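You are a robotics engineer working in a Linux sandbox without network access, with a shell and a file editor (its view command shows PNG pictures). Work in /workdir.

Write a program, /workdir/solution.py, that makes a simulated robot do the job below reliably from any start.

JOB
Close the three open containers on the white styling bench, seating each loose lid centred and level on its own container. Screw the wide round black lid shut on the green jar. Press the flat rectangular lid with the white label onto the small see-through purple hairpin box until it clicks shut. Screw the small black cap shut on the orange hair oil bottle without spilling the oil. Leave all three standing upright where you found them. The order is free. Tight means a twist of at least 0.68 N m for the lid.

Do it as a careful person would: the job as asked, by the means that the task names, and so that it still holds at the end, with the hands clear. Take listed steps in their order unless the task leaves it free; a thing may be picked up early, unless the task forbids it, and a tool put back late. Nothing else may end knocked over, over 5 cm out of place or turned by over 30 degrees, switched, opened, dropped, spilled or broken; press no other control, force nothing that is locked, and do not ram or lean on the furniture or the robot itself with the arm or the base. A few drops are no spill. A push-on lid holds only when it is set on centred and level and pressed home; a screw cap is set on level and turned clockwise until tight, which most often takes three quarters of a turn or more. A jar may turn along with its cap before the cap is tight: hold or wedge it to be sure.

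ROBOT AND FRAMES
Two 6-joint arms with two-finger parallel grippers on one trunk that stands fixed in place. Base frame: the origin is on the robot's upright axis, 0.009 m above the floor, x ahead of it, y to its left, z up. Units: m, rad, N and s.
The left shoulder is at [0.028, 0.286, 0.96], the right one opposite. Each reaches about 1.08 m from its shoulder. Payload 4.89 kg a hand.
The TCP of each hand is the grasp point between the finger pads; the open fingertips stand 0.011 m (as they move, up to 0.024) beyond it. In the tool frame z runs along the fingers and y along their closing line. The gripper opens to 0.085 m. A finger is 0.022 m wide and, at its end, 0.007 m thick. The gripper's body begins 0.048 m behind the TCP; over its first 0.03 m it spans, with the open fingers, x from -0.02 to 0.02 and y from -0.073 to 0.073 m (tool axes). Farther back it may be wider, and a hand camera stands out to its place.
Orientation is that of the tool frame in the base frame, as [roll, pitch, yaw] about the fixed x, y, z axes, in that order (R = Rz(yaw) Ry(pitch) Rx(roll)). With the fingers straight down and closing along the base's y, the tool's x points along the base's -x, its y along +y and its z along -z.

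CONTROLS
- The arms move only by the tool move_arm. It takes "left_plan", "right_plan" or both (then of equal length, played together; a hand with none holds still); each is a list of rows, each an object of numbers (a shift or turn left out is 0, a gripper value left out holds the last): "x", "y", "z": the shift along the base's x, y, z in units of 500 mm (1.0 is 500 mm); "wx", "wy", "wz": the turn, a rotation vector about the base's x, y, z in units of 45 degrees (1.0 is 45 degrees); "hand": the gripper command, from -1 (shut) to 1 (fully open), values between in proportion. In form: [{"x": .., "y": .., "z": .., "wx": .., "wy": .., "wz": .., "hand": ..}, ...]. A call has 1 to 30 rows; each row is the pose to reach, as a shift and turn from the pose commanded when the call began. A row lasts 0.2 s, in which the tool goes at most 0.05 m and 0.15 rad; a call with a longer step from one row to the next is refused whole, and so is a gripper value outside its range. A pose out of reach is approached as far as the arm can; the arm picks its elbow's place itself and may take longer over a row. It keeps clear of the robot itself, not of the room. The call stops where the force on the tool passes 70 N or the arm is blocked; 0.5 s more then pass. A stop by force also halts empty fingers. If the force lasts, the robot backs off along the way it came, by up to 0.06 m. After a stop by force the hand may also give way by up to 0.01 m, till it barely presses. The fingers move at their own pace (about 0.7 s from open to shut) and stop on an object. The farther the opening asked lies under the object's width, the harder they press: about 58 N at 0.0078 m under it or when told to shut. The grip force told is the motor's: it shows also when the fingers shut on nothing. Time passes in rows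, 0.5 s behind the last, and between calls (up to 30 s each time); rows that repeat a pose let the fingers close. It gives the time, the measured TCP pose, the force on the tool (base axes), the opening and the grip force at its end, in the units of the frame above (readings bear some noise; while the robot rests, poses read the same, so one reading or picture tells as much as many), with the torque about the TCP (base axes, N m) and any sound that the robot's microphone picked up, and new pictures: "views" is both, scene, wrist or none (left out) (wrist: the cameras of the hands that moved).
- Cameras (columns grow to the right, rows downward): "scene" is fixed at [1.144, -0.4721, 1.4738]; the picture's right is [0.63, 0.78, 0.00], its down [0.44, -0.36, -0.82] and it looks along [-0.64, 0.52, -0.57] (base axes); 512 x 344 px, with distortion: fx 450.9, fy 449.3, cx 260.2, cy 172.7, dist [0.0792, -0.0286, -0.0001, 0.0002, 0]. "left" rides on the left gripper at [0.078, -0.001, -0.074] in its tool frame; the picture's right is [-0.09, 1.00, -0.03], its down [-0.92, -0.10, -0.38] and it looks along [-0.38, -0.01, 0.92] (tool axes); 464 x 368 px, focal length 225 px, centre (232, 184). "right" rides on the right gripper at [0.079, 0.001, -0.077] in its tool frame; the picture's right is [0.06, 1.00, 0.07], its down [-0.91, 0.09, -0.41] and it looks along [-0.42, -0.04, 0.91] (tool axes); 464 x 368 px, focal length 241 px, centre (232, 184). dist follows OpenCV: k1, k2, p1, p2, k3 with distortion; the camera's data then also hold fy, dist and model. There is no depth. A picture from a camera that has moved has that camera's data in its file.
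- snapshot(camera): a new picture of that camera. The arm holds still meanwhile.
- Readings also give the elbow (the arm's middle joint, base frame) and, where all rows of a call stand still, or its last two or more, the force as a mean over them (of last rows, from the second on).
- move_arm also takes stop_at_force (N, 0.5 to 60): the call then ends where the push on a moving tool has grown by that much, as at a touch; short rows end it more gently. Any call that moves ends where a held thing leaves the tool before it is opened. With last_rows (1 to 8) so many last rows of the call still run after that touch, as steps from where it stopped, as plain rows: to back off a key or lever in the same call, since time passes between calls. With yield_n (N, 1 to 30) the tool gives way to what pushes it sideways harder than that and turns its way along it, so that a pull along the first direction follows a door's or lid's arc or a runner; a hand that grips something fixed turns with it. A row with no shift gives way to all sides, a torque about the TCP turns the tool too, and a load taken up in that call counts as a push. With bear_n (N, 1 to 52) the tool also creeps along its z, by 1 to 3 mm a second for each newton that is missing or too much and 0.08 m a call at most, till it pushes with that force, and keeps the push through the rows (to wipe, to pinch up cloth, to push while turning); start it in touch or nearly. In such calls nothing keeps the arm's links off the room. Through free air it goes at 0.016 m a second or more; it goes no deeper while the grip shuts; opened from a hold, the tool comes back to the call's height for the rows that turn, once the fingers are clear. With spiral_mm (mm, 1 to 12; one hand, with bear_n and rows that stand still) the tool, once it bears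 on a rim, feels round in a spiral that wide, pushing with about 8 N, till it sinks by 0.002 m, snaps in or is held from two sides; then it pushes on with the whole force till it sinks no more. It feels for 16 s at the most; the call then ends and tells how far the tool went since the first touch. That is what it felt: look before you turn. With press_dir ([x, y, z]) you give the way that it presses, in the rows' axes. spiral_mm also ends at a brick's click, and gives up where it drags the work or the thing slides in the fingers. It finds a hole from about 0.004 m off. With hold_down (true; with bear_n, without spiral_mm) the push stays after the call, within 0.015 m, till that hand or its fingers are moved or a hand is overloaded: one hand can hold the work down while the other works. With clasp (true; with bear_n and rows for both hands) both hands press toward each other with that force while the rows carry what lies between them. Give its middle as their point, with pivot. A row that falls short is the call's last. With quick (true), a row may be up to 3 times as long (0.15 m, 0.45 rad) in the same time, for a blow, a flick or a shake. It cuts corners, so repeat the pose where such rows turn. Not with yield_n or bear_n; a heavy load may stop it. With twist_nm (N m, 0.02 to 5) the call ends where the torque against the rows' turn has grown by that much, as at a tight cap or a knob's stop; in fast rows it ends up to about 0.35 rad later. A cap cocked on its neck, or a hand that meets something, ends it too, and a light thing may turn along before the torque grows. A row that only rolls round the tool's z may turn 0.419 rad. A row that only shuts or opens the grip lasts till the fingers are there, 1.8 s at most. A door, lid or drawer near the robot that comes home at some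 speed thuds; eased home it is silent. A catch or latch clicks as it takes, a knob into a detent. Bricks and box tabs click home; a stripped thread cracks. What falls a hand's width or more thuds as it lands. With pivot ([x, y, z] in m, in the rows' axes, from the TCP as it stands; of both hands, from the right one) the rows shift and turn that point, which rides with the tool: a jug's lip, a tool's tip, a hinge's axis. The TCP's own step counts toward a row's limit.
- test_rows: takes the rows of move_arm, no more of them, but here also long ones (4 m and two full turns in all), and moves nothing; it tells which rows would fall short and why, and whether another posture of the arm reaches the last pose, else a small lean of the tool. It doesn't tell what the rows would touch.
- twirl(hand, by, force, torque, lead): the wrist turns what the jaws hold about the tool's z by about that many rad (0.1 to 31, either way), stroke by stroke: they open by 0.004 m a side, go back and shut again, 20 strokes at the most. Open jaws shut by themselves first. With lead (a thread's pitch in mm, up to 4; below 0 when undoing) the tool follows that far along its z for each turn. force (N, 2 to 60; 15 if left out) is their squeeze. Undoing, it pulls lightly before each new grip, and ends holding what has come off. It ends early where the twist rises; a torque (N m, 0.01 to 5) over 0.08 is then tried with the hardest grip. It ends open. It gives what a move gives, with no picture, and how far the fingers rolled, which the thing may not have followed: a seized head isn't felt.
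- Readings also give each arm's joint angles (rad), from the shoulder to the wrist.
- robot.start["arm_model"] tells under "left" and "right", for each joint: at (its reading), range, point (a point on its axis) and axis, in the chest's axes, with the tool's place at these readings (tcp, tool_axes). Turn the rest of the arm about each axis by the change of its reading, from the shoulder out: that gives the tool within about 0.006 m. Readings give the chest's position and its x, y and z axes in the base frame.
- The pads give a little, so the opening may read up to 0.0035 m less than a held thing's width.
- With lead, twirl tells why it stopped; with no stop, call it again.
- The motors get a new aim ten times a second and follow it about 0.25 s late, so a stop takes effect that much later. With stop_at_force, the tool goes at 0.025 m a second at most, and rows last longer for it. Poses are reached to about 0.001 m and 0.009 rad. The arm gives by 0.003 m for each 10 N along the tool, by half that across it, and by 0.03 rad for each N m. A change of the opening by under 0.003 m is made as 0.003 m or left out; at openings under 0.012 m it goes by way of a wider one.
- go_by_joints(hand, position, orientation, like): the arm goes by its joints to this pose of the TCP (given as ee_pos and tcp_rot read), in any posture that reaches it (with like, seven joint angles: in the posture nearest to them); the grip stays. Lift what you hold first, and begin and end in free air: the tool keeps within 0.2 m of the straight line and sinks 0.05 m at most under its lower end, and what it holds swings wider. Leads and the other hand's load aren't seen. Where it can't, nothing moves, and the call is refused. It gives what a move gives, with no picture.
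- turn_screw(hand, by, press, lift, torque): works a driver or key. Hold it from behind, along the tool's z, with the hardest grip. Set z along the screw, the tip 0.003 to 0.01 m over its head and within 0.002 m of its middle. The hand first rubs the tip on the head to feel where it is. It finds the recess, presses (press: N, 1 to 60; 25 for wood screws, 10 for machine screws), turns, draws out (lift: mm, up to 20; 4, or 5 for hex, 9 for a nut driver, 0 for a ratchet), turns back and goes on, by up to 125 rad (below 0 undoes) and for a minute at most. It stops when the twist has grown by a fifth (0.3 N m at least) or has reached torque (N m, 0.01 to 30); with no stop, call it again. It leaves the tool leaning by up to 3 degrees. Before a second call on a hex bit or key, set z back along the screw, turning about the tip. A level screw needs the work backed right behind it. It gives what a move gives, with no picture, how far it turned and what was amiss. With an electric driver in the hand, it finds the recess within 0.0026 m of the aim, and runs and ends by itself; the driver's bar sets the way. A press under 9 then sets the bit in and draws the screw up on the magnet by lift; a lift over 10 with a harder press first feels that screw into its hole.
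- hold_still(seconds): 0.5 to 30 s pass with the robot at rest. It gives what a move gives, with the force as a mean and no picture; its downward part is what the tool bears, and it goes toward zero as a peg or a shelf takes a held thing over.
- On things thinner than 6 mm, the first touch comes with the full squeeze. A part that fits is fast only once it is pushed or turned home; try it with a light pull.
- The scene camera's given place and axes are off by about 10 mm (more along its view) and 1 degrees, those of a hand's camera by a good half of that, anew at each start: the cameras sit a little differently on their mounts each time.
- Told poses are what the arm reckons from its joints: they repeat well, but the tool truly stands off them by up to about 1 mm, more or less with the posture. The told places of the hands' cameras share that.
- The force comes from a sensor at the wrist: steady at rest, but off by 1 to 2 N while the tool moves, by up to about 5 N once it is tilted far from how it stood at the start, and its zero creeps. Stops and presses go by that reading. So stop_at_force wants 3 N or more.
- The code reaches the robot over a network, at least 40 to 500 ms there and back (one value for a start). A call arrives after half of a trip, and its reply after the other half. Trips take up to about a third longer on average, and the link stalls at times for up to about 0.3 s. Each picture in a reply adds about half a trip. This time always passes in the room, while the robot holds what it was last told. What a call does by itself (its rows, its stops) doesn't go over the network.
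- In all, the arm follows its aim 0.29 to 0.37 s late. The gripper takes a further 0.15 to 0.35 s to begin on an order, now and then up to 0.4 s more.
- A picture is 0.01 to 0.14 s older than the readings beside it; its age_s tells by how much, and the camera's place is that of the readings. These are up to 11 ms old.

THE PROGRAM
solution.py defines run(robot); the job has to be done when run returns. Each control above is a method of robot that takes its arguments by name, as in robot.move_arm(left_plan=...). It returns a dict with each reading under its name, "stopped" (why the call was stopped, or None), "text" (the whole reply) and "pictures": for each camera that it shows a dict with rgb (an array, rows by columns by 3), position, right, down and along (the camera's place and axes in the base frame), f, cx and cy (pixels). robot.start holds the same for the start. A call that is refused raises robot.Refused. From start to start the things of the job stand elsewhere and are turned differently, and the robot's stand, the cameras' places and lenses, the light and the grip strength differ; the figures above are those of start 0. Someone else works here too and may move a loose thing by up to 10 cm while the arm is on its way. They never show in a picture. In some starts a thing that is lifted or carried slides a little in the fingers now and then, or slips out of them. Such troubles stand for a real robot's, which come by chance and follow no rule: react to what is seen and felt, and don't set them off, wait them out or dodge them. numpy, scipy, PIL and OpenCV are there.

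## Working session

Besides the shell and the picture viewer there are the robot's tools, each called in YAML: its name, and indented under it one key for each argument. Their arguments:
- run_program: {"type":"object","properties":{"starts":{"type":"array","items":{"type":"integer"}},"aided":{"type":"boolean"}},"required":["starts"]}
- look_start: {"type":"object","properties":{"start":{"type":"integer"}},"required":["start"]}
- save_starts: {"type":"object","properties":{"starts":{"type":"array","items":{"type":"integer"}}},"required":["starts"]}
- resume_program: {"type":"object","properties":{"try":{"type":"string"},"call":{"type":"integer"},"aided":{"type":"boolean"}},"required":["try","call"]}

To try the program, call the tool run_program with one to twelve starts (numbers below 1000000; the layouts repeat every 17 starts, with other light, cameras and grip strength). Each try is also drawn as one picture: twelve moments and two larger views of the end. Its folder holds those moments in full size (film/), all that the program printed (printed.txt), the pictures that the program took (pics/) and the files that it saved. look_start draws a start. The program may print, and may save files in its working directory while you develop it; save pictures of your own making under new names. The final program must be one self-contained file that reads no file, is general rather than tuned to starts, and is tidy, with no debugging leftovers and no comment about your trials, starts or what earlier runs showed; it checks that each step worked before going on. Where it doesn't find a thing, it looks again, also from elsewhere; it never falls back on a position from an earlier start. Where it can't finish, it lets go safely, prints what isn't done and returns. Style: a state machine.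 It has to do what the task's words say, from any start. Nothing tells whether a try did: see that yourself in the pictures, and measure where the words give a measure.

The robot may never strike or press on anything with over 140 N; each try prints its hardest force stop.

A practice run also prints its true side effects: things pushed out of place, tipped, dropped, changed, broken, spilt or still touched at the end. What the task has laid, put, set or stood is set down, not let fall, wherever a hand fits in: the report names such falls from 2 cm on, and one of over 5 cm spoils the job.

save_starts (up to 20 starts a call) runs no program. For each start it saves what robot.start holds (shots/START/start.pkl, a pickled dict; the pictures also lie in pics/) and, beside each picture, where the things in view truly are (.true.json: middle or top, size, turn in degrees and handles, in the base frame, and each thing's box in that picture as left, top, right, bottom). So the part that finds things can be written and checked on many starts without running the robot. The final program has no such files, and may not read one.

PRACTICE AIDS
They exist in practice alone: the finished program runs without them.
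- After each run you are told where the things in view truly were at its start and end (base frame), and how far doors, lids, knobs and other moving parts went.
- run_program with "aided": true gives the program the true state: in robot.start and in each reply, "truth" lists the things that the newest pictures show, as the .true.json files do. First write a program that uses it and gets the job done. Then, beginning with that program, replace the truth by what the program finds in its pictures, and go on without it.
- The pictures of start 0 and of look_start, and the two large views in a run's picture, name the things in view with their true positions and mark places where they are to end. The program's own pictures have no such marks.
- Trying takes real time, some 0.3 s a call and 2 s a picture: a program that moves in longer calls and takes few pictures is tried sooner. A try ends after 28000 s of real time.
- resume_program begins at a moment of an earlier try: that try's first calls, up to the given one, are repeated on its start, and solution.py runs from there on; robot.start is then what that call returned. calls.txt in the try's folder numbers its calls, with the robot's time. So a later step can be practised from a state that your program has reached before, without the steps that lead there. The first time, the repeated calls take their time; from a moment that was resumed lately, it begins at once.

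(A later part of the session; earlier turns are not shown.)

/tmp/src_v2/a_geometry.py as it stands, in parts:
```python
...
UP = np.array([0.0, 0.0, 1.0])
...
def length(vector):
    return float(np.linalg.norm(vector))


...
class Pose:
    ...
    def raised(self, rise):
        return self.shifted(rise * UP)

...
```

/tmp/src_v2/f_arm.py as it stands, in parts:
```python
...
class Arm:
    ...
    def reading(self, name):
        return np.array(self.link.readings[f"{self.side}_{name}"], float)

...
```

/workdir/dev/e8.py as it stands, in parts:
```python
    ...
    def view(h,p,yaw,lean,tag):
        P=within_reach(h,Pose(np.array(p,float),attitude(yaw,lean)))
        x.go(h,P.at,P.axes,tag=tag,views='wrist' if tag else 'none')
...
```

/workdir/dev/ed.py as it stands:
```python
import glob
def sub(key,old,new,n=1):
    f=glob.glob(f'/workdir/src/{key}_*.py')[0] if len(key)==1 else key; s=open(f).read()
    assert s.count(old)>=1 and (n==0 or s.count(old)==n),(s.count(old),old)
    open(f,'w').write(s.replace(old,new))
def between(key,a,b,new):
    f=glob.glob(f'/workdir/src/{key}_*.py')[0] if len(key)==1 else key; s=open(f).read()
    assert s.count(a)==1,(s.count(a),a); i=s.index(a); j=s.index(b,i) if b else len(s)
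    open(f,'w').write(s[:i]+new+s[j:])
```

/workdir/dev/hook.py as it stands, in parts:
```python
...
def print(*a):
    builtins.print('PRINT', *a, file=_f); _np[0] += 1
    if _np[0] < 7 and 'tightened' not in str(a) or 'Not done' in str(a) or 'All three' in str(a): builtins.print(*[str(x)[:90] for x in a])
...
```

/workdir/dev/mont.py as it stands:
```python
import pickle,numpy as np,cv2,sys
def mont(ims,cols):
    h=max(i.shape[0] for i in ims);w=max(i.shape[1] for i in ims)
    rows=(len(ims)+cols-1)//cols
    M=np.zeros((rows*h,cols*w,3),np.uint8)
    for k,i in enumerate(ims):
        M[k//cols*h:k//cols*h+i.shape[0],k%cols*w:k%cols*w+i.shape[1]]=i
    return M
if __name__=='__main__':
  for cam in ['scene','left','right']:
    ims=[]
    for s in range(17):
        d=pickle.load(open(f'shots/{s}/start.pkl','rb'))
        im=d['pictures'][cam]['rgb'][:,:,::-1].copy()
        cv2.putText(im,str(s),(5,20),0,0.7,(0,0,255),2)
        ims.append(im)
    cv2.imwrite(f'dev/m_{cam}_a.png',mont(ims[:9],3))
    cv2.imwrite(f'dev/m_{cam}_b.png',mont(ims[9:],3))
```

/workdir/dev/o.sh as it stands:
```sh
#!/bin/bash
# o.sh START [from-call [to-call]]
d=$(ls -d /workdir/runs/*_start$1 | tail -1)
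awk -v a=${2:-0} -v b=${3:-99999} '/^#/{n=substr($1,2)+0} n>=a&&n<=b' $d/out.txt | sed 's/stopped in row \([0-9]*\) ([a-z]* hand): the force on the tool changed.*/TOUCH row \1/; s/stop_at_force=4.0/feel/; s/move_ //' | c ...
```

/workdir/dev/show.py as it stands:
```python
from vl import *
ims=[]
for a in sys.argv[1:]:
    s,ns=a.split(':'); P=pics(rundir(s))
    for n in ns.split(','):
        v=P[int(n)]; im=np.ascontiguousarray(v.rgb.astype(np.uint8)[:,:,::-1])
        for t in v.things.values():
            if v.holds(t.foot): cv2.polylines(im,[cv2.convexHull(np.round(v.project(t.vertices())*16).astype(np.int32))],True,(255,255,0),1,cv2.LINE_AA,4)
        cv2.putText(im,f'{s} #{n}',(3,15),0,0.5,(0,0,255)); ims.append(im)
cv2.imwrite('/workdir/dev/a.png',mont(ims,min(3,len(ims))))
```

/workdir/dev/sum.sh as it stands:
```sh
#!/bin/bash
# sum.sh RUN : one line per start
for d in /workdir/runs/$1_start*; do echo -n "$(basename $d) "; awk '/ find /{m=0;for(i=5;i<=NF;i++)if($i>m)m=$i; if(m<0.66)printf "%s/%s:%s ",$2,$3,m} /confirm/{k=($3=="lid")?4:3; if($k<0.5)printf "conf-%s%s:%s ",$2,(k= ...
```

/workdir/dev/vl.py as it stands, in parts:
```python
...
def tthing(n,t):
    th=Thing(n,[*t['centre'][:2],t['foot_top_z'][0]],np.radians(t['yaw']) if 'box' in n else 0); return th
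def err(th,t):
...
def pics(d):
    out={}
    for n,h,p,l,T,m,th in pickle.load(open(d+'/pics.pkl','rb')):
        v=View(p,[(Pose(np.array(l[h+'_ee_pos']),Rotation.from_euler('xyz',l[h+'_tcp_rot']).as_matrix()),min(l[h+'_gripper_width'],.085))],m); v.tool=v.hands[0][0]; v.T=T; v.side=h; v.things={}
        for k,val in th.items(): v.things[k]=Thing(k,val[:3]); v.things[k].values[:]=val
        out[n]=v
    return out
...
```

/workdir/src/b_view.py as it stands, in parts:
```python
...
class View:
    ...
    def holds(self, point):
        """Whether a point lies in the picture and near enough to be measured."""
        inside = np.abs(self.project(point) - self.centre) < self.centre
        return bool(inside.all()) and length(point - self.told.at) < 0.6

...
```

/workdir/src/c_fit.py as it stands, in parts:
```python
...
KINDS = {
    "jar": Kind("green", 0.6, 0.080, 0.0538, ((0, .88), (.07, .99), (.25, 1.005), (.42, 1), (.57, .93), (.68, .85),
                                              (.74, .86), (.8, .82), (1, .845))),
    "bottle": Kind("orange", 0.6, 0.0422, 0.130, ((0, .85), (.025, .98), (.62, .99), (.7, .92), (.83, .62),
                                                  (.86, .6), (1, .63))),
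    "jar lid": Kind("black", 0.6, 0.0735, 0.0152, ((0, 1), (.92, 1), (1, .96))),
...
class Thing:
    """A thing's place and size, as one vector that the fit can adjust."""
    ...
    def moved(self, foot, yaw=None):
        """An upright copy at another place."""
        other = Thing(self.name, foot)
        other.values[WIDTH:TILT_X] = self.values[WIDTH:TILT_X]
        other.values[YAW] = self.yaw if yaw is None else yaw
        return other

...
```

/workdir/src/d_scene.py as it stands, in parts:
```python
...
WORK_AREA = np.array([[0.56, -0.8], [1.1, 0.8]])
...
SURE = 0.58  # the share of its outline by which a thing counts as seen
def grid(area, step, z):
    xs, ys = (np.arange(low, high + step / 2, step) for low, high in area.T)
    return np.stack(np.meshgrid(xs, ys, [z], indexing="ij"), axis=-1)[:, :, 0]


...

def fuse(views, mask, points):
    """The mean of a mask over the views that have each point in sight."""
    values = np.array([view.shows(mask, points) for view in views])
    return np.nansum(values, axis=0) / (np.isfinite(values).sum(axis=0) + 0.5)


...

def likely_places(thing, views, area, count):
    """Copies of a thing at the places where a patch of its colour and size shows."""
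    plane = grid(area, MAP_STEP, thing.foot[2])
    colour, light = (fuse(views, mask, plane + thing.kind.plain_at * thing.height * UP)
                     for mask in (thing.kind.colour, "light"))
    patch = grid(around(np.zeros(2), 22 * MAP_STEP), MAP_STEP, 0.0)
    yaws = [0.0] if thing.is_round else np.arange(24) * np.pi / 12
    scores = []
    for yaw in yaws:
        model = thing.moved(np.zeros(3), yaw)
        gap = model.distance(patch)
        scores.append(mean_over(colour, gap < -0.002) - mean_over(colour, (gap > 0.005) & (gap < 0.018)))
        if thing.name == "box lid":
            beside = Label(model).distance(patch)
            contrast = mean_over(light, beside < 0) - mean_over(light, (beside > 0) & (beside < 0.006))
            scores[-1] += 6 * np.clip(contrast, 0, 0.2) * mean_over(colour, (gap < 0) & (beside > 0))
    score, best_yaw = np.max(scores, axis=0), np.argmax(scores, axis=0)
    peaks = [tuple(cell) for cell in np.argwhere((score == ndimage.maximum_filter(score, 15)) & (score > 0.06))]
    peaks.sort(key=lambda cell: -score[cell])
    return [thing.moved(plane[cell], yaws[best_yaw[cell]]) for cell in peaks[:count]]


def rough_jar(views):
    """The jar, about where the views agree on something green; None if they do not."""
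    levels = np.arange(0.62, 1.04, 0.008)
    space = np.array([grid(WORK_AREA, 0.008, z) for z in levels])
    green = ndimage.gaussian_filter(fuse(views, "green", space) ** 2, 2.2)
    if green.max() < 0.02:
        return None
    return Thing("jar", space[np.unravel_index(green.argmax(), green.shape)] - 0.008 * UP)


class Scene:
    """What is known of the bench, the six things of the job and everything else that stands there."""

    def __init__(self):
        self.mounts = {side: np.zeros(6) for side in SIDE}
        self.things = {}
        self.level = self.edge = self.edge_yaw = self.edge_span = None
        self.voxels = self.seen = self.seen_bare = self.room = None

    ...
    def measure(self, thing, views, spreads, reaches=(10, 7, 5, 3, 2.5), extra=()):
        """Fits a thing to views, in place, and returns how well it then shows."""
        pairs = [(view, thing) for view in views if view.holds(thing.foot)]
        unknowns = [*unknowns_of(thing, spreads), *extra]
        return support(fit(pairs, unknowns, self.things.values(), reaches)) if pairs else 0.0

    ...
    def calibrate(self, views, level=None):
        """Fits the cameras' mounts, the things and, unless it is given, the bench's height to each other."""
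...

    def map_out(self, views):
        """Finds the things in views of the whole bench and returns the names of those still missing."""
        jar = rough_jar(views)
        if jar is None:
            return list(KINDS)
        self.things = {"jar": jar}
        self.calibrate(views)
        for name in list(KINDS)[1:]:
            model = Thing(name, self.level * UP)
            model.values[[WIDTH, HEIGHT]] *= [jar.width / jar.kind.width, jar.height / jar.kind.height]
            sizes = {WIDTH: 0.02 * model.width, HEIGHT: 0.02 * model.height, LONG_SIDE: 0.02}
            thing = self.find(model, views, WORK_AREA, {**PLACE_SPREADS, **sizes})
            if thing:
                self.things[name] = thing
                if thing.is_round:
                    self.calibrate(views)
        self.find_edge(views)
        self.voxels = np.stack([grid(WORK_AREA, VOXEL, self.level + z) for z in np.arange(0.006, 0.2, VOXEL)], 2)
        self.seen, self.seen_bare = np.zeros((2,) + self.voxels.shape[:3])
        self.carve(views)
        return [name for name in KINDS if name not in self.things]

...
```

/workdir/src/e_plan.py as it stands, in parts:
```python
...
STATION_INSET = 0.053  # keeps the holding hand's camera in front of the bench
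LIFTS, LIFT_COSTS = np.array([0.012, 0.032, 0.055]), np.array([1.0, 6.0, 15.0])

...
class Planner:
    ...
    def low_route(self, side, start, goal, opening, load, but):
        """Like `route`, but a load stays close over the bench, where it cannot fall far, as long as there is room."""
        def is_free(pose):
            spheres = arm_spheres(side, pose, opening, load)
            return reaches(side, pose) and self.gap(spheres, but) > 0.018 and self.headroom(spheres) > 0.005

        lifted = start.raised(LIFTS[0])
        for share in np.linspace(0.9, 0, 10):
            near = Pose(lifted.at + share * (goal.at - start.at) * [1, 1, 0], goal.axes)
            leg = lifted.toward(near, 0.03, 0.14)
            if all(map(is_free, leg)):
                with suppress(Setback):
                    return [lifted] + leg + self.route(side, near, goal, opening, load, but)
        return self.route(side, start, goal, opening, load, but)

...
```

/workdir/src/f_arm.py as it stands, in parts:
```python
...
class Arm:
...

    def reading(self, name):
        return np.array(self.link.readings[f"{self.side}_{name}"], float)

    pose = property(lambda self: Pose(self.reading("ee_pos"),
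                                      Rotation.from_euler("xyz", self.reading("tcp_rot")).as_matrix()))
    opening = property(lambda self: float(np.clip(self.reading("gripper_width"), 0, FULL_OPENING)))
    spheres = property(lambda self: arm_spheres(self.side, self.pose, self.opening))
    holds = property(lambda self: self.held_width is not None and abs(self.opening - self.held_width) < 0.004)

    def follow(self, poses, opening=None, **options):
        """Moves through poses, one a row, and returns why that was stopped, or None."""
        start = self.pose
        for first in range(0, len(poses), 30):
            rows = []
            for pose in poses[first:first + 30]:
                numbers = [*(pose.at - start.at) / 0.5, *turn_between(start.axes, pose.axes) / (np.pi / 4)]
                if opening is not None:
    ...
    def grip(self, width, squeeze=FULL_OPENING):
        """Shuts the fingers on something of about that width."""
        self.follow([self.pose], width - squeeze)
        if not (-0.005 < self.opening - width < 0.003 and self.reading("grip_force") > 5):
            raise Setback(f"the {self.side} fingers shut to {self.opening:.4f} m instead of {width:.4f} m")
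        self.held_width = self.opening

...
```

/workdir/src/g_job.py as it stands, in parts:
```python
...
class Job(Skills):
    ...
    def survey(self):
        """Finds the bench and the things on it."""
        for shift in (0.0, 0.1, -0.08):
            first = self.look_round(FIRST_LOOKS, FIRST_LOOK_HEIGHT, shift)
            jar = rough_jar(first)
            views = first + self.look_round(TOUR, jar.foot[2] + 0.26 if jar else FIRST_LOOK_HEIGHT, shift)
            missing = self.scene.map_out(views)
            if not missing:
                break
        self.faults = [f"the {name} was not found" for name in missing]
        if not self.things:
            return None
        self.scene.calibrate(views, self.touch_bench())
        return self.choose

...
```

run_program:
  starts: [102,103,104,106,107,108,109,110,112]
  aided: true

```text
start 102: the program ran to its end; ended at 672 s after 270 calls; force stops 0; side effects: none; picture: runs/026_start102/film.png
truly, at the start (base frame, m): hair clay jar middle [0.84, -0.009, 0.895], turned 30.0 degrees; hairpin box middle [0.685, -0.252, 0.888], turned -82.0 degrees; hair oil bottle middle [0.768, 0.126, 0.936], turned -57.0 degrees; hairpin middle [0.674, -0.253, 0.871], turned -87.0 degrees; lid middle [0.702, 0.268, 0.877], turned -88.0 degrees; hairpin middle [0.685, -0.252, 0.871], turned -83.0 degrees; hairpin middle [0.697, -0.25, 0.871], turned -79.0 degrees; hairpin box lid middle [0.747, -0.125, 0.87], turned -40.0 degrees; lid middle [0.736, 0.022, 0.874], turned -65.0 degrees; brush pot middle [0.812, 0.334, 0.937], turned -43.0 degrees
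truly, at the end (base frame, m): hair clay jar middle [0.841, -0.009, 0.895], turned 17.0 degrees; hairpin box middle [0.686, -0.252, 0.888], turned -82.0 degrees; hair oil bottle middle [0.768, 0.126, 0.936], turned -72.0 degrees; hairpin box lid middle [0.686, -0.252, 0.914], turned -82.0 degrees; brush pot middle [0.812, 0.334, 0.937], turned -43.0 degrees; hairpin middle [0.697, -0.25, 0.871], turned -79.0 degrees; lid middle [0.768, 0.126, 0.999], turned -13.0 degrees
truly, parts that move: purple clip jaw turns from 0 (shut) to 32 (open) degrees: -0 at the start, -0 to -0 on the way, -0 at the end; teal clip jaw turns from 0 (shut) to 32 (open) degrees: -0 at the start, -0 to -0 on the way, -0 at the end; teal straightener arm turns from -6 (shut) to 0 (open) degrees: -6 at the start, -6 to -6 on the way, -6 at the end; curling tong lever turns from 0 (shut) to 22 (open) degrees: -0 at the start, -0 to -0 on the way, -0 at the end; teal straightener switch turns from -10 (shut) to 10 (open) degrees: -10 at the start, -10 to -10 on the way, -10 at the end; curling tong switch turns from -10 (shut) to 10 (open) degrees: -10 at the start, -10 to -10 on the way, -10 at the end; orange clip jaw turns from 0 (shut) to 32 (open) degrees: -0 at the start, -0 to -0 on the way, -0 at the end; roller drawer slides from 0 (shut) to 403 (open) mm: 0 at the start, 0 to 0 on the way, 0 at the end
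All three are closed and in their places.

start 103: the program ran to its end; ended at 588 s after 259 calls; force stops 0; side effects: none; picture: runs/026_start103/film.png
truly, at the start (base frame, m): hair clay jar middle [0.87, -0.141, 0.824], turned 46.0 degrees; hairpin box middle [0.889, -0.484, 0.818], turned -84.0 degrees; hair oil bottle middle [0.757, 0.154, 0.861], turned -103.0 degrees; lid middle [0.733, 0.244, 0.808], turned -104.0 degrees; brush pot middle [0.718, -0.517, 0.871], turned 78.0 degrees; lid middle [0.721, -0.017, 0.805], turned -90.0 degrees; hairpin box lid middle [0.733, -0.129, 0.801], turned -135.0 degrees
truly, at the end (base frame, m): hair clay jar middle [0.87, -0.142, 0.824], turned 41.0 degrees; hairpin box middle [0.889, -0.485, 0.818], turned -84.0 degrees; hair oil bottle middle [0.757, 0.154, 0.861], turned -118.0 degrees; brush pot middle [0.718, -0.517, 0.871], turned 78.0 degrees; hairpin box lid middle [0.889, -0.485, 0.841], turned -83.0 degrees; lid middle [0.757, 0.154, 0.918], turned -28.0 degrees; hairpin middle [0.889, -0.485, 0.803], turned -85.0 degrees; hairpin middle [0.901, -0.484, 0.803], turned -81.0 degrees
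truly, parts that move: teal straightener arm turns from -6 (shut) to 0 (open) degrees: -6 at the start, -6 to -6 on the way, -6 at the end; teal straightener switch turns from -10 (shut) to 10 (open) degrees: -10 at the start, -10 to -10 on the way, -10 at the end; curling tong lever turns from 0 (shut) to 22 (open) degrees: -0 at the start, -0 to -0 on the way, -0 at the end; curling tong switch turns from -10 (shut) to 10 (open) degrees: -10 at the start, -10 to -10 on the way, -10 at the end; brush drawer slides from 0 (shut) to 407 (open) mm: 0 at the start, 0 to 0 on the way, 0 at the end; teal clip jaw turns from 0 (shut) to 32 (open) degrees: -0 at the start, -0 to -0 on the way, -0 at the end; purple clip jaw turns from 0 (shut) to 32 (open) degrees: -0 at the start, -0 to -0 on the way, -0 at the end; orange clip jaw turns from 0 (shut) to 32 (open) degrees: -0 at the start, -0 to -0 on the way, -0 at the end
All three are closed and in their places.

start 104: the program ran to its end; ended at 1745 s after 909 calls; force stops 0; side effects: none; picture: runs/026_start104/film.png
truly, at the start (base frame, m): hair clay jar middle [0.886, 0.112, 0.848], turned -63.0 degrees; hairpin box middle [0.857, -0.145, 0.842], turned 93.0 degrees; hair oil bottle middle [0.809, 0.225, 0.887], turned 119.0 degrees; hairpin box lid middle [0.785, -0.026, 0.825], turned -135.0 degrees; brush pot middle [0.824, -0.381, 0.892], turned -49.0 degrees; lid middle [0.776, 0.087, 0.829], turned -85.0 degrees
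truly, at the end (base frame, m): hair clay jar middle [0.886, 0.113, 0.848], turned -81.0 degrees; hairpin box middle [0.856, -0.147, 0.842], turned 94.0 degrees; hair oil bottle middle [0.809, 0.224, 0.887], turned 103.0 degrees; brush pot middle [0.824, -0.381, 0.892], turned -49.0 degrees; lid middle [0.809, 0.224, 0.945], turned 3.0 degrees
truly, parts that move: teal straightener arm turns from -6 (shut) to 0 (open) degrees: -6 at the start, -6 to -6 on the way, -6 at the end; curling tong lever turns from 0 (shut) to 22 (open) degrees: -0 at the start, -0 to -0 on the way, -0 at the end; brush drawer slides from 0 (shut) to 361 (open) mm: 0 at the start, 0 to 0 on the way, 0 at the end; teal straightener switch turns from -10 (shut) to 10 (open) degrees: -10 at the start, -10 to -10 on the way, -10 at the end; curling tong switch turns from -10 (shut) to 10 (open) degrees: -10 at the start, -10 to -10 on the way, -10 at the end; teal clip jaw turns from 0 (shut) to 32 (open) degrees: -0 at the start, -0 to -0 on the way, -0 at the end; purple clip jaw turns from 0 (shut) to 32 (open) degrees: -0 at the start, -0 to -0 on the way, -0 at the end; orange clip jaw turns from 0 (shut) to 32 (open) degrees: -0 at the start, -0 to -0 on the way, -0 at the end
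Setback: the left hand was stopped: stopped in row 9 (left hand): the held thing left the 
Setback: the cap is not near the place where it was
Setback: the cap is not near the place where it was
Setback: the cap is not near the place where it was
Not done: the bottle is not back in its place.

start 106: the program ran to its end; ended at 829 s after 387 calls; force stops 0; side effects: none; picture: runs/026_start106/film.png
truly, at the start (base frame, m): hair clay jar middle [0.877, -0.011, 0.945], turned -177.0 degrees; hairpin box middle [0.85, -0.232, 0.937], turned 162.0 degrees; hair oil bottle middle [0.757, -0.062, 0.987], turned -86.0 degrees; hairpin box lid middle [0.742, -0.175, 0.918], turned -101.0 degrees; brush pot middle [0.81, -0.412, 0.992], turned 34.0 degrees; lid middle [0.763, 0.081, 0.923], turned -57.0 degrees
truly, at the end (base frame, m): hair clay jar middle [0.877, -0.012, 0.945], turned -178.0 degrees; hairpin box middle [0.85, -0.231, 0.937], turned 164.0 degrees; hair oil bottle middle [0.757, -0.062, 0.987], turned -97.0 degrees; brush pot middle [0.81, -0.412, 0.992], turned 34.0 degrees
truly, parts that move: purple clip jaw turns from 0 (shut) to 32 (open) degrees: -0 at the start, -0 to -0 on the way, -0 at the end; teal clip jaw turns from 0 (shut) to 32 (open) degrees: -0 at the start, -0 to -0 on the way, -0 at the end; teal straightener arm turns from -6 (shut) to 0 (open) degrees: -6 at the start, -6 to -6 on the way, -6 at the end; curling tong lever turns from 0 (shut) to 22 (open) degrees: -0 at the start, -0 to -0 on the way, -0 at the end; teal straightener switch turns from -10 (shut) to 10 (open) degrees: -10 at the start, -10 to -10 on the way, -10 at the end; curling tong switch turns from -10 (shut) to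 10 (open) degrees: -10 at the start, -10 to -10 on the way, -10 at the end; orange clip jaw turns from 0 (shut) to 32 (open) degrees: -0 at the start, -0 to -0 on the way, -0 at the end; roller drawer slides from 0 (shut) to 401 (open) mm: 0 at the start, 0 to 0 on the way, 0 at the end
Setback: the cap is not near the place where it was
Setback: the cap is nowhere to be seen
Setback: the cap is not near the place where it was
Setback: the cap is nowhere to be seen
All three are closed and in their places.

start 107: the program crashed; ended at 83 s after 44 calls; force stops 0; side effects: none; picture: runs/026_start107/film.png
truly, at the start (base frame, m): hair clay jar middle [0.863, -0.138, 0.716], turned 94.0 degrees; hairpin box middle [0.846, -0.332, 0.71], turned 139.0 degrees; hair oil bottle middle [0.833, 0.007, 0.748], turned 1.0 degrees; lid middle [0.75, 0.124, 0.702], turned -69.0 degrees; brush pot middle [0.856, 0.16, 0.751], turned 112.0 degrees; hairpin box lid middle [0.751, -0.21, 0.696], turned -58.0 degrees; lid middle [0.77, -0.08, 0.699], turned -57.0 degrees; paddle brush middle [0.985, 0.147, 0.708], turned -84.0 degrees
truly, at the end (base frame, m): hair clay jar middle [0.863, -0.138, 0.716], turned 94.0 degrees; hairpin box middle [0.846, -0.332, 0.71], turned 139.0 degrees; hair oil bottle middle [0.833, 0.007, 0.748], turned 1.0 degrees
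Traceback (most recent call last):
  File "solution.py", line 1837, in run
    try: p.job.run()
         ~~~~~~~~~^^
  File "solution.py", line 1476, in run
    state = state()
  File "solution.py", line 1504, in survey
    missing = self.scene.map_out(views)
  File "solution.py", line 691, in map_out
    self.calibrate(views)
    ~~~~~~~~~~~~~~^^^^^^^
  File "solution.py", line 682, in calibrate
    fit(pairs, unknowns, things, (12, 12, 10, 8, 6, 4, 3, 2.5, 2.5) if level is None else (4, 3, 2.5, 2.5))
    ~~~^^^^^^^^^^^^^^^^^^^^^^^^^^^^^^^^^^^^^^^^^^^^^^^^^^^^^^^^^^^^^^^^^^^^^^^^^^^^^^^^^^^^^^^^^^^^^^^^^^^^
  File "solution.py", line 512, in fit
    adjust(outlines(reach), unknowns, 0.4 * reach)
    ~~~~~~^^^^^^^^^^^^^^^^^^^^^^^^^^^^^^^^^^^^^^^^
  File "solution.py", line 487, in adjust
    slope, misfit = np.vstack(slopes), np.concatenate(misfits)
                    ~~~~~~~~~^^^^^^^^
ValueError: need at least one array to concatenate

start 108: the program ran to its end; ended at 372 s after 159 calls; force stops 1, the hardest at 70 N; side effects: none; picture: runs/026_start108/film.png
truly, at the start (base frame, m): hair clay jar middle [0.851, -0.285, 0.818], turned -158.0 degrees; hairpin box middle [0.78, -0.435, 0.812], turned -65.0 degrees; hair oil bottle middle [0.887, -0.053, 0.856], turned -61.0 degrees; lid middle [0.729, -0.032, 0.799], turned -48.0 degrees; lid middle [0.769, 0.056, 0.802], turned -134.0 degrees; hairpin middle [0.771, -0.44, 0.797], turned -70.0 degrees; hairpin middle [0.781, -0.435, 0.797], turned -66.0 degrees; hairpin middle [0.79, -0.431, 0.797], turned -62.0 degrees; hairpin box lid middle [0.766, -0.252, 0.795], turned -111.0 degrees
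truly, at the end (base frame, m): hair clay jar middle [0.809, -0.288, 0.818], turned -163.0 degrees; hairpin box middle [0.78, -0.436, 0.812], turned -66.0 degrees; hair oil bottle middle [0.887, -0.053, 0.856], turned -61.0 degrees; lid middle [0.729, -0.032, 0.799], turned -48.0 degrees; hairpin box lid middle [0.78, -0.436, 0.835], turned -65.0 degrees; hairpin middle [0.77, -0.441, 0.797], turned -72.0 degrees; roller drawer middle [0.883, -0.293, 0.657], slid to 0.0 (shut 0.0, open 0.37); purple clip jaw middle [0.954, -0.376, 0.806], turned to -0.0 degrees (shut 0.0, open 32.0); sectioning clip middle [0.954, -0.377, 0.793], turned 103.0 degrees; lid middle [0.769, 0.056, 0.802], turned -134.0 degrees; teal clip jaw middle [1.02, -0.313, 0.806], turned to -0.0 degrees (shut 0.0, open 32.0); sectioning clip middle [1.019, -0.313, 0.793], turned 6.0 degrees; wide tooth comb middle [1.041, -0.205, 0.794], turned -10.0 degrees; orange clip jaw middle [1.034, -0.395, 0.806], turned to -0.0 degrees (shut 0.0, open 32.0); sectioning clip middle [1.034, -0.394, 0.793], turned -97.0 degrees; hair roller middle [0.935, -0.51, 0.811], turned 30.0 degrees
truly, parts that move: teal straightener switch turns from -10 (shut) to 10 (open) degrees: -10 at the start, -10 to -10 on the way, -10 at the end; teal straightener arm turns from -6 (shut) to 0 (open) degrees: -6 at the start, -6 to -6 on the way, -6 at the end; curling tong switch turns from -10 (shut) to 10 (open) degrees: -10 at the start, -10 to -10 on the way, -10 at the end; curling tong lever turns from 0 (shut) to 22 (open) degrees: -0 at the start, -0 to -0 on the way, -0 at the end; brush drawer slides from 0 (shut) to 370 (open) mm: 0 at the start, 0 to 0 on the way, 0 at the end; purple clip jaw turns from 0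 (shut) to 32 (open) degrees: -0 at the start, -0 to -0 on the way, -0 at the end; orange clip jaw turns from 0 (shut) to 32 (open) degrees: -0 at the start, -0 to -0 on the way, -0 at the end; teal clip jaw turns from 0 (shut) to 32 (open) degrees: -0 at the start, -0 to -0 on the way, -0 at the end
Setback: the right hand was stopped: stopped in row 9 (right hand): the force on the tool 
Setback: the jar did not come to stand on the bench
Setback: the jar did not come to stand on the bench
Setback: the jar did not come to stand on the bench
Setback: the jar did not come to stand on the bench
Setback: the jar did not come to stand on the bench
Not done: the jar is not closed; the bottle is not closed; the jar is not back in its plac

start 109: the program ran to its end; ended at 500 s after 220 calls; force stops 0; side effects: none; picture: runs/026_start109/film.png
truly, at the start (base frame, m): hair clay jar middle [0.861, -0.101, 0.767], turned -72.0 degrees; hairpin box middle [0.721, -0.388, 0.761], turned -50.0 degrees; hair oil bottle middle [0.72, 0.077, 0.801], turned 80.0 degrees; hairpin middle [0.729, -0.381, 0.747], turned -47.0 degrees; hairpin middle [0.721, -0.388, 0.747], turned -51.0 degrees; hairpin middle [0.713, -0.395, 0.747], turned -55.0 degrees; hairpin box lid middle [0.784, -0.262, 0.745], turned -74.0 degrees; brush pot middle [0.75, -0.627, 0.809], turned 116.0 degrees; lid middle [0.766, -0.033, 0.749], turned -107.0 degrees; teal clip jaw middle [0.977, -0.319, 0.755], turned to -0.0 degrees (shut 0.0, open 32.0); lid middle [0.833, 0.051, 0.751], turned -83.0 degrees; hair roller middle [0.911, -0.533, 0.761], turned 123.0 degrees; sectioning clip middle [0.977, -0.319, 0.744], turned 80.0 degrees; hair roller middle [0.946,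 -0.493, 0.761], turned -133.0 degrees; purple clip jaw middle [0.996, -0.371, 0.755], turned to -0.0 degrees (shut 0.0, open 32.0); sectioning clip middle [0.996, -0.371, 0.744], turned 93.0 degrees
truly, at the end (base frame, m): hair clay jar middle [0.861, -0.1, 0.767], turned -86.0 degrees; hairpin box middle [0.72, -0.388, 0.761], turned -50.0 degrees; hair oil bottle middle [0.718, 0.076, 0.801], turned 67.0 degrees; hairpin box lid middle [0.72, -0.388, 0.783], turned -50.0 degrees; brush pot middle [0.75, -0.627, 0.809], turned 116.0 degrees; hairpin middle [0.729, -0.382, 0.747], turned -48.0 degrees; hair roller middle [0.911, -0.533, 0.761], turned 123.0 degrees
truly, parts that move: teal clip jaw turns from 0 (shut) to 32 (open) degrees: -0 at the start, -0 to -0 on the way, -0 at the end; purple clip jaw turns from 0 (shut) to 32 (open) degrees: -0 at the start, -0 to -0 on the way, -0 at the end; teal straightener switch turns from -10 (shut) to 10 (open) degrees: -10 at the start, -10 to -10 on the way, -10 at the end; teal straightener arm turns from -6 (shut) to 0 (open) degrees: -6 at the start, -6 to -6 on the way, -6 at the end; curling tong switch turns from -10 (shut) to 10 (open) degrees: -10 at the start, -10 to -10 on the way, -10 at the end; curling tong lever turns from 0 (shut) to 22 (open) degrees: -0 at the start, -0 to -0 on the way, -0 at the end; brush drawer slides from 0 (shut) to 368 (open) mm: 0 at the start, 0 to 0 on the way, 0 at the end; orange clip jaw turns from 0 (shut) to 32 (open) degrees: -0 at the start, -0 to -0 on the way, -0 at the end
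All three are closed and in their places.

start 110: the program ran to its end; ended at 619 s after 274 calls; force stops 0; side effects: none; picture: runs/026_start110/film.png
truly, at the start (base frame, m): hair clay jar middle [0.882, -0.021, 0.859], turned 144.0 degrees; hairpin box middle [0.839, -0.193, 0.852], turned -153.0 degrees; hair oil bottle middle [0.822, 0.233, 0.897], turned 145.0 degrees; hairpin box lid middle [0.758, -0.11, 0.835], turned -49.0 degrees; lid middle [0.777, 0.335, 0.842], turned -28.0 degrees
truly, at the end (base frame, m): hair clay jar middle [0.882, -0.021, 0.859], turned 138.0 degrees; hairpin box middle [0.84, -0.194, 0.852], turned -151.0 degrees; hair oil bottle middle [0.82, 0.233, 0.897], turned 136.0 degrees; lid middle [0.82, 0.233, 0.956], turned 54.0 degrees
truly, parts that move: teal straightener arm turns from -6 (shut) to 0 (open) degrees: -6 at the start, -6 to -6 on the way, -6 at the end; curling tong lever turns from 0 (shut) to 22 (open) degrees: -0 at the start, -0 to -0 on the way, -0 at the end; teal straightener switch turns from -10 (shut) to 10 (open) degrees: -10 at the start, -10 to -10 on the way, -10 at the end; teal clip jaw turns from 0 (shut) to 32 (open) degrees: -0 at the start, -0 to -0 on the way, -0 at the end; purple clip jaw turns from 0 (shut) to 32 (open) degrees: -0 at the start, -0 to -0 on the way, -0 at the end; orange clip jaw turns from 0 (shut) to 32 (open) degrees: -0 at the start, -0 to -0 on the way, -0 at the end; roller drawer slides from 0 (shut) to 405 (open) mm: 0 at the start, 0 to 0 on the way, 0 at the end
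All three are closed and in their places.

start 112: the program ran to its end; ended at 596 s after 250 calls; force stops 0; side effects: none; picture: runs/026_start112/film.png
truly, at the start (base frame, m): hair clay jar middle [0.835, -0.058, 0.829], turned 149.0 degrees; hairpin box middle [0.782, -0.31, 0.823], turned 62.0 degrees; hair oil bottle middle [0.855, 0.156, 0.866], turned 50.0 degrees; hairpin box lid middle [0.748, -0.177, 0.806], turned -145.0 degrees; hairpin middle [0.772, -0.304, 0.808], turned 65.0 degrees; hairpin middle [0.782, -0.31, 0.808], turned 61.0 degrees; hairpin middle [0.792, -0.315, 0.808], turned 57.0 degrees; lid middle [0.769, 0.3, 0.813], turned -96.0 degrees; lid middle [0.764, 0.055, 0.81], turned -129.0 degrees
truly, at the end (base frame, m): hair clay jar middle [0.836, -0.059, 0.829], turned 142.0 degrees; hairpin box middle [0.783, -0.31, 0.823], turned 62.0 degrees; hair oil bottle middle [0.855, 0.156, 0.866], turned 45.0 degrees; hairpin box lid middle [0.783, -0.31, 0.846], turned -118.0 degrees
truly, parts that move: teal straightener arm turns from -6 (shut) to 0 (open) degrees: -6 at the start, -6 to -6 on the way, -6 at the end; curling tong lever turns from 0 (shut) to 22 (open) degrees: -0 at the start, -0 to -0 on the way, -0 at the end; teal straightener switch turns from -10 (shut) to 10 (open) degrees: -10 at the start, -10 to -10 on the way, -10 at the end; brush drawer slides from 0 (shut) to 402 (open) mm: 0 at the start, 0 to 0 on the way, 0 at the end; teal clip jaw turns from 0 (shut) to 32 (open) degrees: -0 at the start, -0 to -0 on the way, -0 at the end; purple clip jaw turns from 0 (shut) to 32 (open) degrees: -0 at the start, -0 to -0 on the way, -0 at the end; orange clip jaw turns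 from 0 (shut) to 32 (open) degrees: -0 at the start, -0 to -0 on the way, -0 at the end; roller drawer slides from 0 (shut) to 402 (open) mm: 0 at the start, 0 to 0 on the way, 0 at the end
All three are closed and in their places.
```

```bash
cd /workdir && dev/sum.sh 026 | cut -c1-330; dev/o.sh 108 | grep -B9 -A7 -m1 "stops so far" | cut -c1-300; dev/o.sh 107 | grep -v look | cut -c1-110 | sed -n '1,30p' | grep -E "find|#(1|3|11|13) "
```

```text
026_start102 r4.8 T1.29 jar_lid/2:0.57 jar_lid/2:0.57 jar_lid/2:0.64 r4.7 T0.98 cap/2:0.54 cap/2:0.54 cap/2:0.47 cap/4:0.52 cap/2:0.55 cap/6:0.60 press 3 setbacks 0
026_start103 r4.7 T1.20 jar_lid/2:0.53 jar_lid/2:0.53 jar_lid/2:0.63 cap/2:0.11 r4.6 T0.99 cap/2:0.54 cap/2:0.54 cap/2:0.63 NB-jar press 1 setbacks 0
026_start104 cap/2:0.34 r4.8 T1.34 jar_lid/2:0.61 r4.6 T0.96 cap/2:0.48 cap/2:0.48 cap/2:0.52 cap/4:0.53 cap/2:0.49 cap/6:0.52 cap/4:0.58 cap/2:0.54 cap/2:0.54 cap/2:0.52 cap/4:0.55 cap/2:0.47 cap/6:0.57 cap/4:0.54 cap/16:0.65 cap/2:0.23 cap/2:0.23 cap/2:0.26 cap/4:0.30 cap/2:0.21 cap/6:0.20 cap/4:0.34 cap/2:0.23 cap/2:0.23 cap/
026_start106 r4.4 T1.32 jar_lid/2:0.64 jar_lid/2:0.56 jar_lid/2:0.56 jar/2:0.63 jar/2:0.63 r4.7 T0.95 cap/2:0.64 jar/2:0.62 cap/2:0.45 cap/2:0.45 cap/2:0.56 cap/4:0.56 cap/2:0.55 cap/6:0.55 cap/4:0.55 cap/16:0.55 cap/2:0.44 cap/2:0.44 cap/2:0.52 cap/4:0.50 cap/2:0.52 cap/6:0.55 cap/4:0.54 cap/16:0.56 cap/2:0.43 cap/2:0.43 cap/2:
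026_start107 press  setbacks 0
026_start108 conf-boxlid:0.49 press 2 setbacks 20
026_start109 r4.6 T1.28 r3.9 T0.98 press 1 setbacks 0
026_start110 r4.3 T1.26 conf-jarlid:0.49 jar_lid/2:0.50 jar_lid/2:0.50 jar_lid/2:0.59 r4.6 T1.14 cap/2:0.51 cap/2:0.51 jar_lid/2:0.55 cap/2:0.53 cap/2:0.53 cap/2:0.62 press 1 setbacks 0
026_start112 r4.7 T1.25 jar_lid/2:0.65 r4.5 T0.99 cap/2:0.59 press 2 setbacks 0
#92 look r
  confirm jar 0.58 (0.7 -0.3 0.0)
#93 r n7 feel t=196 p(851.0 -285.8 860.7) yaw-3 l0.2 F(-0.1 0.3 0.0) Tz0.03 w78.4 g0
#94 r n2  t=197 p(850.7 -285.8 861.6) yaw-4 l0.1 F(0.1 0.0 0.1) Tz0.01 w78.4 g0
#95 r n2  t=198 p(850.6 -286.5 860.4) yaw-4 l0.1 F(0.1 0.2 0.0) Tz0.00 w78.4 g0
#96 r n4 feel t=200 p(851.0 -286.5 846.8) yaw-4 l0.1 F(-0.1 -0.3 0.6) Tz0.02 w78.4 g0
#97 r n1  t=203 p(851.1 -286.1 847.0) yaw-4 l0.1 F(0.0 0.5 0.7) Tz0.01 w65.6 g49
#98 look r TRUE jar[851 -286 791-845 y-158 t0]
  gripped 0.75 (-0.4 -0.6 0.0) (0.6 -0.6 57.5) 78.27
#99 r n19  t=206 p(806.7 -285.0 859.7) yaw-4 l0.3 F(0.1 0.0 0.4) Tz0.02 w67.2 g0 stops so far: 1, the hardest at 70 N stopped in row 9 (right hand): the force on the tool passed its limit at 70 N (the readings are from after the
PRINT Setback: the right hand was stopped: stopped in row 9 (right hand): the force on the tool passed its limit at 70 N (the readings are from after the stop); the commanded pose is now the measured one
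  STATE recover jar
#100 r n6  t=208 p(746.4 -226.0 862.4) yaw-4 l0.6 F(0.4 0.0 0.1) Tz0.01 w66.6 g0 stops so far: 1, the hardest at 70 N
#101 r n24 feel t=213 p(747.0 -225.0 827.0) yaw-4 l0.6 F(0.0 -0.7 0.3) Tz0.03 w66.6 g0 stops so far: 1, the hardest at 70 N
#102 r n1 feel t=215 p(747.0 -225.1 826.9) yaw-4 l0.6 F(-0.1 -0.6 0.3) Tz0.03 w66.6 g0 stops so far: 1, the hardest at 70 N
PRINT Setback: the jar did not come to stand on the bench
  STATE recover jar
#1 l n13  t=3 p(720.1 250.4 1240.1) yaw-74 l14.4 F(-0.3 0.5 -1.3) Tz0.00 w85.3 g0
#3 l n12  t=7 p(719.4 249.6 1239.9) yaw-12 l25.7 F(0.4 -0.3 -3.3) Tz0.02 w85.3 g0
#11 l n7  t=23 p(699.7 600.6 1287.9) yaw0 l11.4 F(0.1 -0.4 -2.3) Tz0.01 w85.3 g0
#13 l n14  t=28 p(732.0 537.1 1288.5) yaw-86 l0.2 F(-0.6 -0.4 -0.5) Tz-0.01 w85.3 g0
```

```bash
cd /workdir && dev/o.sh 108 99 99 | cut -c150-; grep -A0 "^#99" runs/026_start108/out.txt | cut -c230-; dev/o.sh 104 | grep -A12 -m1 "held thing" | cut -c1-200; dev/o.sh 106 | grep -B3 "find cap 2 False" | grep look | head -3 | cut -c1-120; dev/o.sh 110 | grep -B3 "find jar_lid 2 False" | grep look | head -2| cut -c1-120; python3 dev/show.py 107:2,4,7 108:89,92,98 2>&1 | tail -1; dev/o.sh 108 84 92 | grep look;  dev/o.sh 107 1 10 | grep look | cut -c1-20
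```

```text
the force on the tool passed its limit at 70 N (the readings are from after the
 the stop); the commanded pose is now the measured one

r the
#100 l n21  t=193 p(858.8 42.9 899.5) yaw-25 l0.4 F(-1.0 -0.8 2.2) Tz0.01 w0.0 g20 stopped in row 9 (left hand): the held thing left the tool; the commanded pose is now the measured one
PRINT Setback: the left hand was stopped: stopped in row 9 (left hand): the held thing left the tool; the commanded pose is now the measured one
  STATE recover jar
#101 l n1  t=195 p(859.8 43.6 897.5) yaw-25 l0.3 F(-0.8 -0.5 0.1) Tz0.00 w77.7 g0
#102 l n5  t=196 p(859.4 43.6 942.1) yaw-25 l0.3 F(-0.4 -0.4 -0.9) Tz-0.01 w77.7 g0
  STATE release_container jar
  STATE choose jar
  STATE search jar
#103 l n13  t=200 p(828.6 55.9 1036.4) yaw-77 l11.8 F(-0.7 -0.7 0.2) Tz0.02 w77.7 g0
#104 l n1  t=201 p(828.6 55.9 1036.5) yaw-77 l11.8 F(-0.7 -0.8 0.0) Tz0.03 w85.2 g0
#105 look l TRUE jar[879 88 821-875 y-65 t0]
#106 l n24  t=207 p(829.6 56.6 1035.7) yaw103 l11.7 F(-0.6 -1.0 0.1) Tz0.04 w85.2 g0
#107 look l
#270 look r TRUE bottle[757 -62 915-1060 y-97 t0] cap[757 -62 1041-1064 y45 t0]
#272 look r
#274 look r
#171 look r TRUE jar[882 -21 831-886 y138 t0] jar lid[882 -21 874-889 y11 t0]
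#173 look r
#87 look r TRUE box lid[780 -436 832-839 y-65 t0]
#89 look r
#92 look r
#2 look l TRUE jar[8
#4 look l
#7 look r
#9 look r
```

View /workdir/dev/a.png

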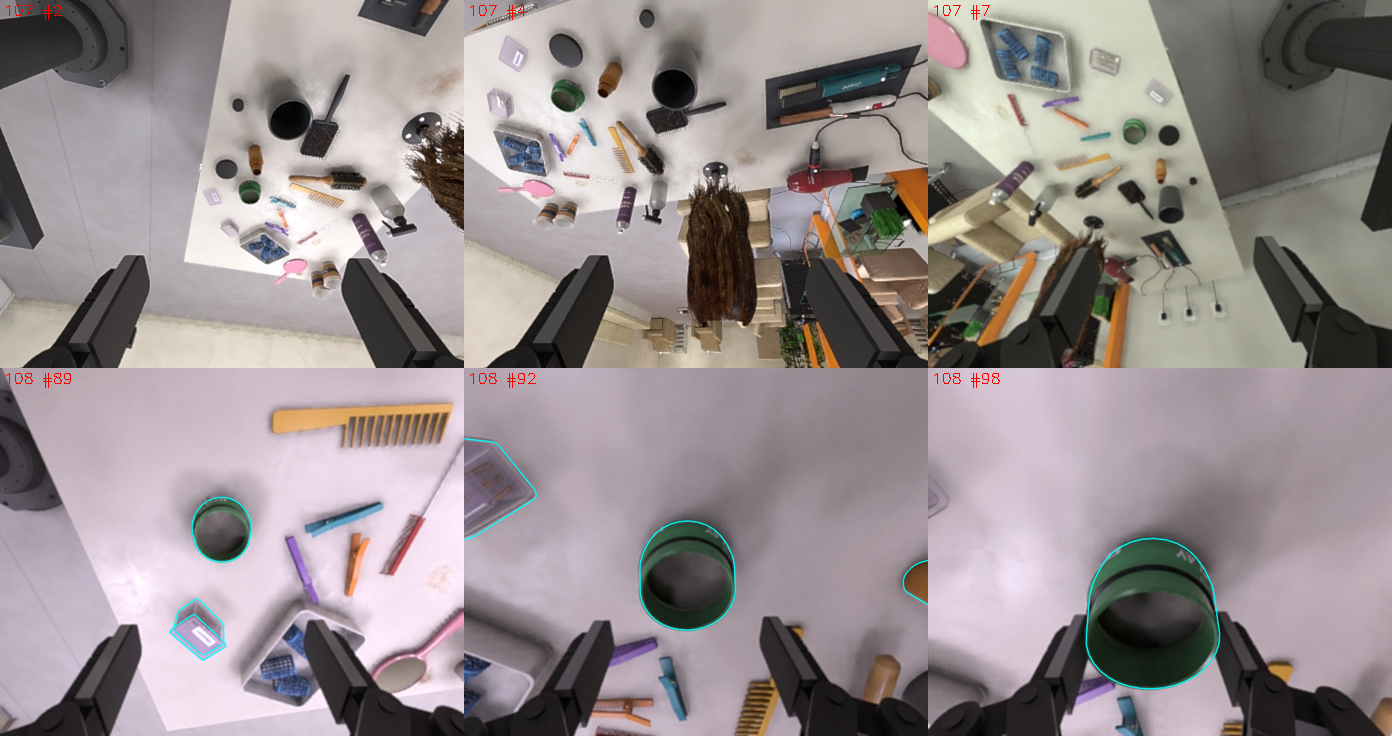

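```bash
cd /workdir && python3 - <<'E'
import sys; sys.path.insert(0,'dev')
from ed import *
between('d','def rough_jar(views):','class Scene:','''def likely_jars(views, count):
    """Jars at the places, at any height, where the views agree on a green patch with bare bench round it."""
    space = np.array([grid(WORK_AREA, 0.008, z) for z in np.arange(0.62, 1.04, 0.008)])
    green, bare = (fuse(views, mask, space, doubt=2.0) ** 2 for mask in ("green", "bare"))
    score = ndimage.gaussian_filter(green, 2.2) * ndimage.gaussian_filter(bare, (0, 8, 8))
    return [Thing("jar", space[cell] - 0.02 * UP) for cell in peaks(score, 1e-4, count)]


''')
sub('d','''def fuse(views, mask, points):
    """The mean of a mask over the views that have each point in sight."""''','''def fuse(views, mask, points, doubt=0.5):
    """The mean of a mask over the views that have each point in sight, lessened where these are few."""''')
sub('d','(np.isfinite(values).sum(axis=0) + 0.5)','(np.isfinite(values).sum(axis=0) + doubt)')
sub('d','''def likely_places(''','''def peaks(score, least, count):
    """The cells of the highest peaks of a score."""
    cells = map(tuple, np.argwhere((score == ndimage.maximum_filter(score, 15)) & (score > least)))
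    return sorted(cells, key=lambda cell: -score[cell])[:count]


def likely_places(''')
sub('d','''    peaks = [tuple(cell) for cell in np.argwhere((score == ndimage.maximum_filter(score, 15)) & (score > 0.06))]
    peaks.sort(key=lambda cell: -score[cell])
    return [thing.moved(plane[cell], yaws[best_yaw[cell]]) for cell in peaks[:count]]''','''    return [thing.moved(plane[cell], yaws[best_yaw[cell]]) for cell in peaks(score, 0.06, count)]''')
sub('d','''    def map_out(self, views):
        """Finds the things in views of the whole bench and returns the names of those still missing."""
        jar = rough_jar(views)
        if jar is None:
            return list(KINDS)
        self.things = {"jar": jar}
        self.calibrate(views)
''','''    def find_jar(self, views):
        """Starts afresh by finding the jar, and by it the height of the bench. Returns the jar, or None."""
        for jar in likely_jars(views, 5):
            for mount in self.mounts.values():
                mount[:] = 0.0
            if sum(view.holds(jar.foot) for view in views) > 1:
                self.things = {"jar": jar}
                self.calibrate(views)
                if self.measure(jar, views, {}, ()) > SURE and abs(jar.width / jar.kind.width - 1) < 0.2:
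                    return jar
        self.things = {}
        return None

    def map_out(self, views):
        """Finds the things in views of the whole bench and returns the names of those still missing."""
        jar = self.find_jar(views)
        if jar is None:
            return list(KINDS)
''')
sub('g','jar = rough_jar(first)','jar = self.scene.find_jar(first)')
sub('b','''        return bool(inside.all()) and length(point - self.told.at) < 0.6''','''        way = self.told.at - point
        return bool(inside.all()) and length(way) < max(0.6, 1.7 * way[2])''')
sub('f','''    holds = property(lambda self: self.held_width is not None and abs(self.opening - self.held_width) < 0.004)
''','''    squeezes = property(lambda self: self.reading("grip_force") > 5)
    holds = property(lambda self: bool(self.held_width and abs(self.opening - self.held_width) < 0.004 and self.squeezes))
''')
sub('f','and self.reading("grip_force") > 5):','and self.squeezes):')
sub('e','np.array([0.012, 0.032, 0.055])','np.array([0.005, 0.03, 0.055])')
sub('e','lifted = start.raised(LIFTS[0])','lifted = start.raised(0.012)')
E
cat > dev/h4.py <<'E'
from vl import *
import os
for d in sorted(glob.glob('/workdir/runs/0*_start*')):
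    if not os.path.exists(d+'/pics.pkl') or d[14:17]<sys.argv[1]: continue
    P=pics(d); V=[P[n] for n in sorted(P)[:4]]; sc=Scene()
    for v in V: v.mount=sc.mounts[v.side]
    T=P[sorted(P)[min(15,len(P)-1)]].T.get('jar')
    if not T: continue
    tr=np.array([*T['centre'][:2],T['foot_top_z'][0]]); c=likely_jars(V,5); j=sc.find_jar(V)
    print(d[14:].replace('_start',':'),len(c),round(length(c[0].foot-tr)*1e3),*(((j.foot-tr)[2]*1e3).round(),round(sc.measure(j,V,{},()),2),sum(v.holds(j.foot) for v in V)) if j else ('NONE',),end=' | ')
E
cd dev; timeout 550 python3 h4.py 016
```

```text
016:10 1 8 1.0 0.85 4 | 017:0 2 22 7.0 0.91 4 | 017:1 2 7 8.0 0.85 4 | 017:11 3 19 10.0 0.81 4 | 017:12 3 29 3.0 0.87 4 | 017:2 2 7 -1.0 0.94 4 | 017:3 2 8 7.0 0.95 4 | 017:4 2 8 1.0 0.86 4 | 017:5 4 16 -7.0 0.85 4 | 017:6 1 10 9.0 0.87 4 | 017:7 3 7 13.0 0.9 4 | 017:8 1 10 -4.0 0.84 4 | 017:9 3 6 1.0 0.88 4 | 018:1 2 7 8.0 0.85 4 | 018:11 2 19 9.0 0.81 4 | 018:14 2 18 0.0 0.89 4 | 018:4 2 8 1.0 0.89 4 | 018:7 3 7 12.0 0.95 4 | 018:9 3 6 1.0 0.85 4 | 019:14 3 18 0.0 0.9 4 | 019:16 3 4 -3.0 0.87 4 | 019:4 2 8 1.0 0.9 4 | 019:9 3 6 2.0 0.82 4 | 020:13 3 4 4.0 0.93 4 | 020:15 2 11 -3.0 0.96 4 | 020:4 2 8 1.0 0.86 4 | 020:9 3 6 1.0 0.85 4 | 021:26 3 18 11.0 0.73 4 | 021:3 2 8 7.0 0.93 4 | 022:20 3 19 2.0 0.97 4 | 022:22 2 26 -8.0 0.93 4 | 022:24 2 18 3.0 0.9 4 | 023:20 3 13 1.0 0.91 4 | 023:22 2 26 -8.0 0.9 4 | 024:20 3 13 0.0 0.93 4 | 024:22 2 26 -8.0 0.92 4 | 024:24 2 18 3.0 0.9 4 | 025:20 3 19 2.0 0.97 4 | 025:22 2 26 -8.0 0.9 4 | 026:102 3 12 2.0 0.92 4 | 026:103 3 18 9.0 0.92 4 | 026:104 2 11 -2.0 0.94 4 | 026:106 3 8 2.0 0.8 4 | 026:107 4 20 -0.0 0.88 4 | 026:108 3 9 3.0 0.92 4 | 026:109 1 13 -2.0 0.96 4 | 026:110 1 14 10.0 0.85 4 | 026:112 2 18 3.0 0.82 4 | 
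```

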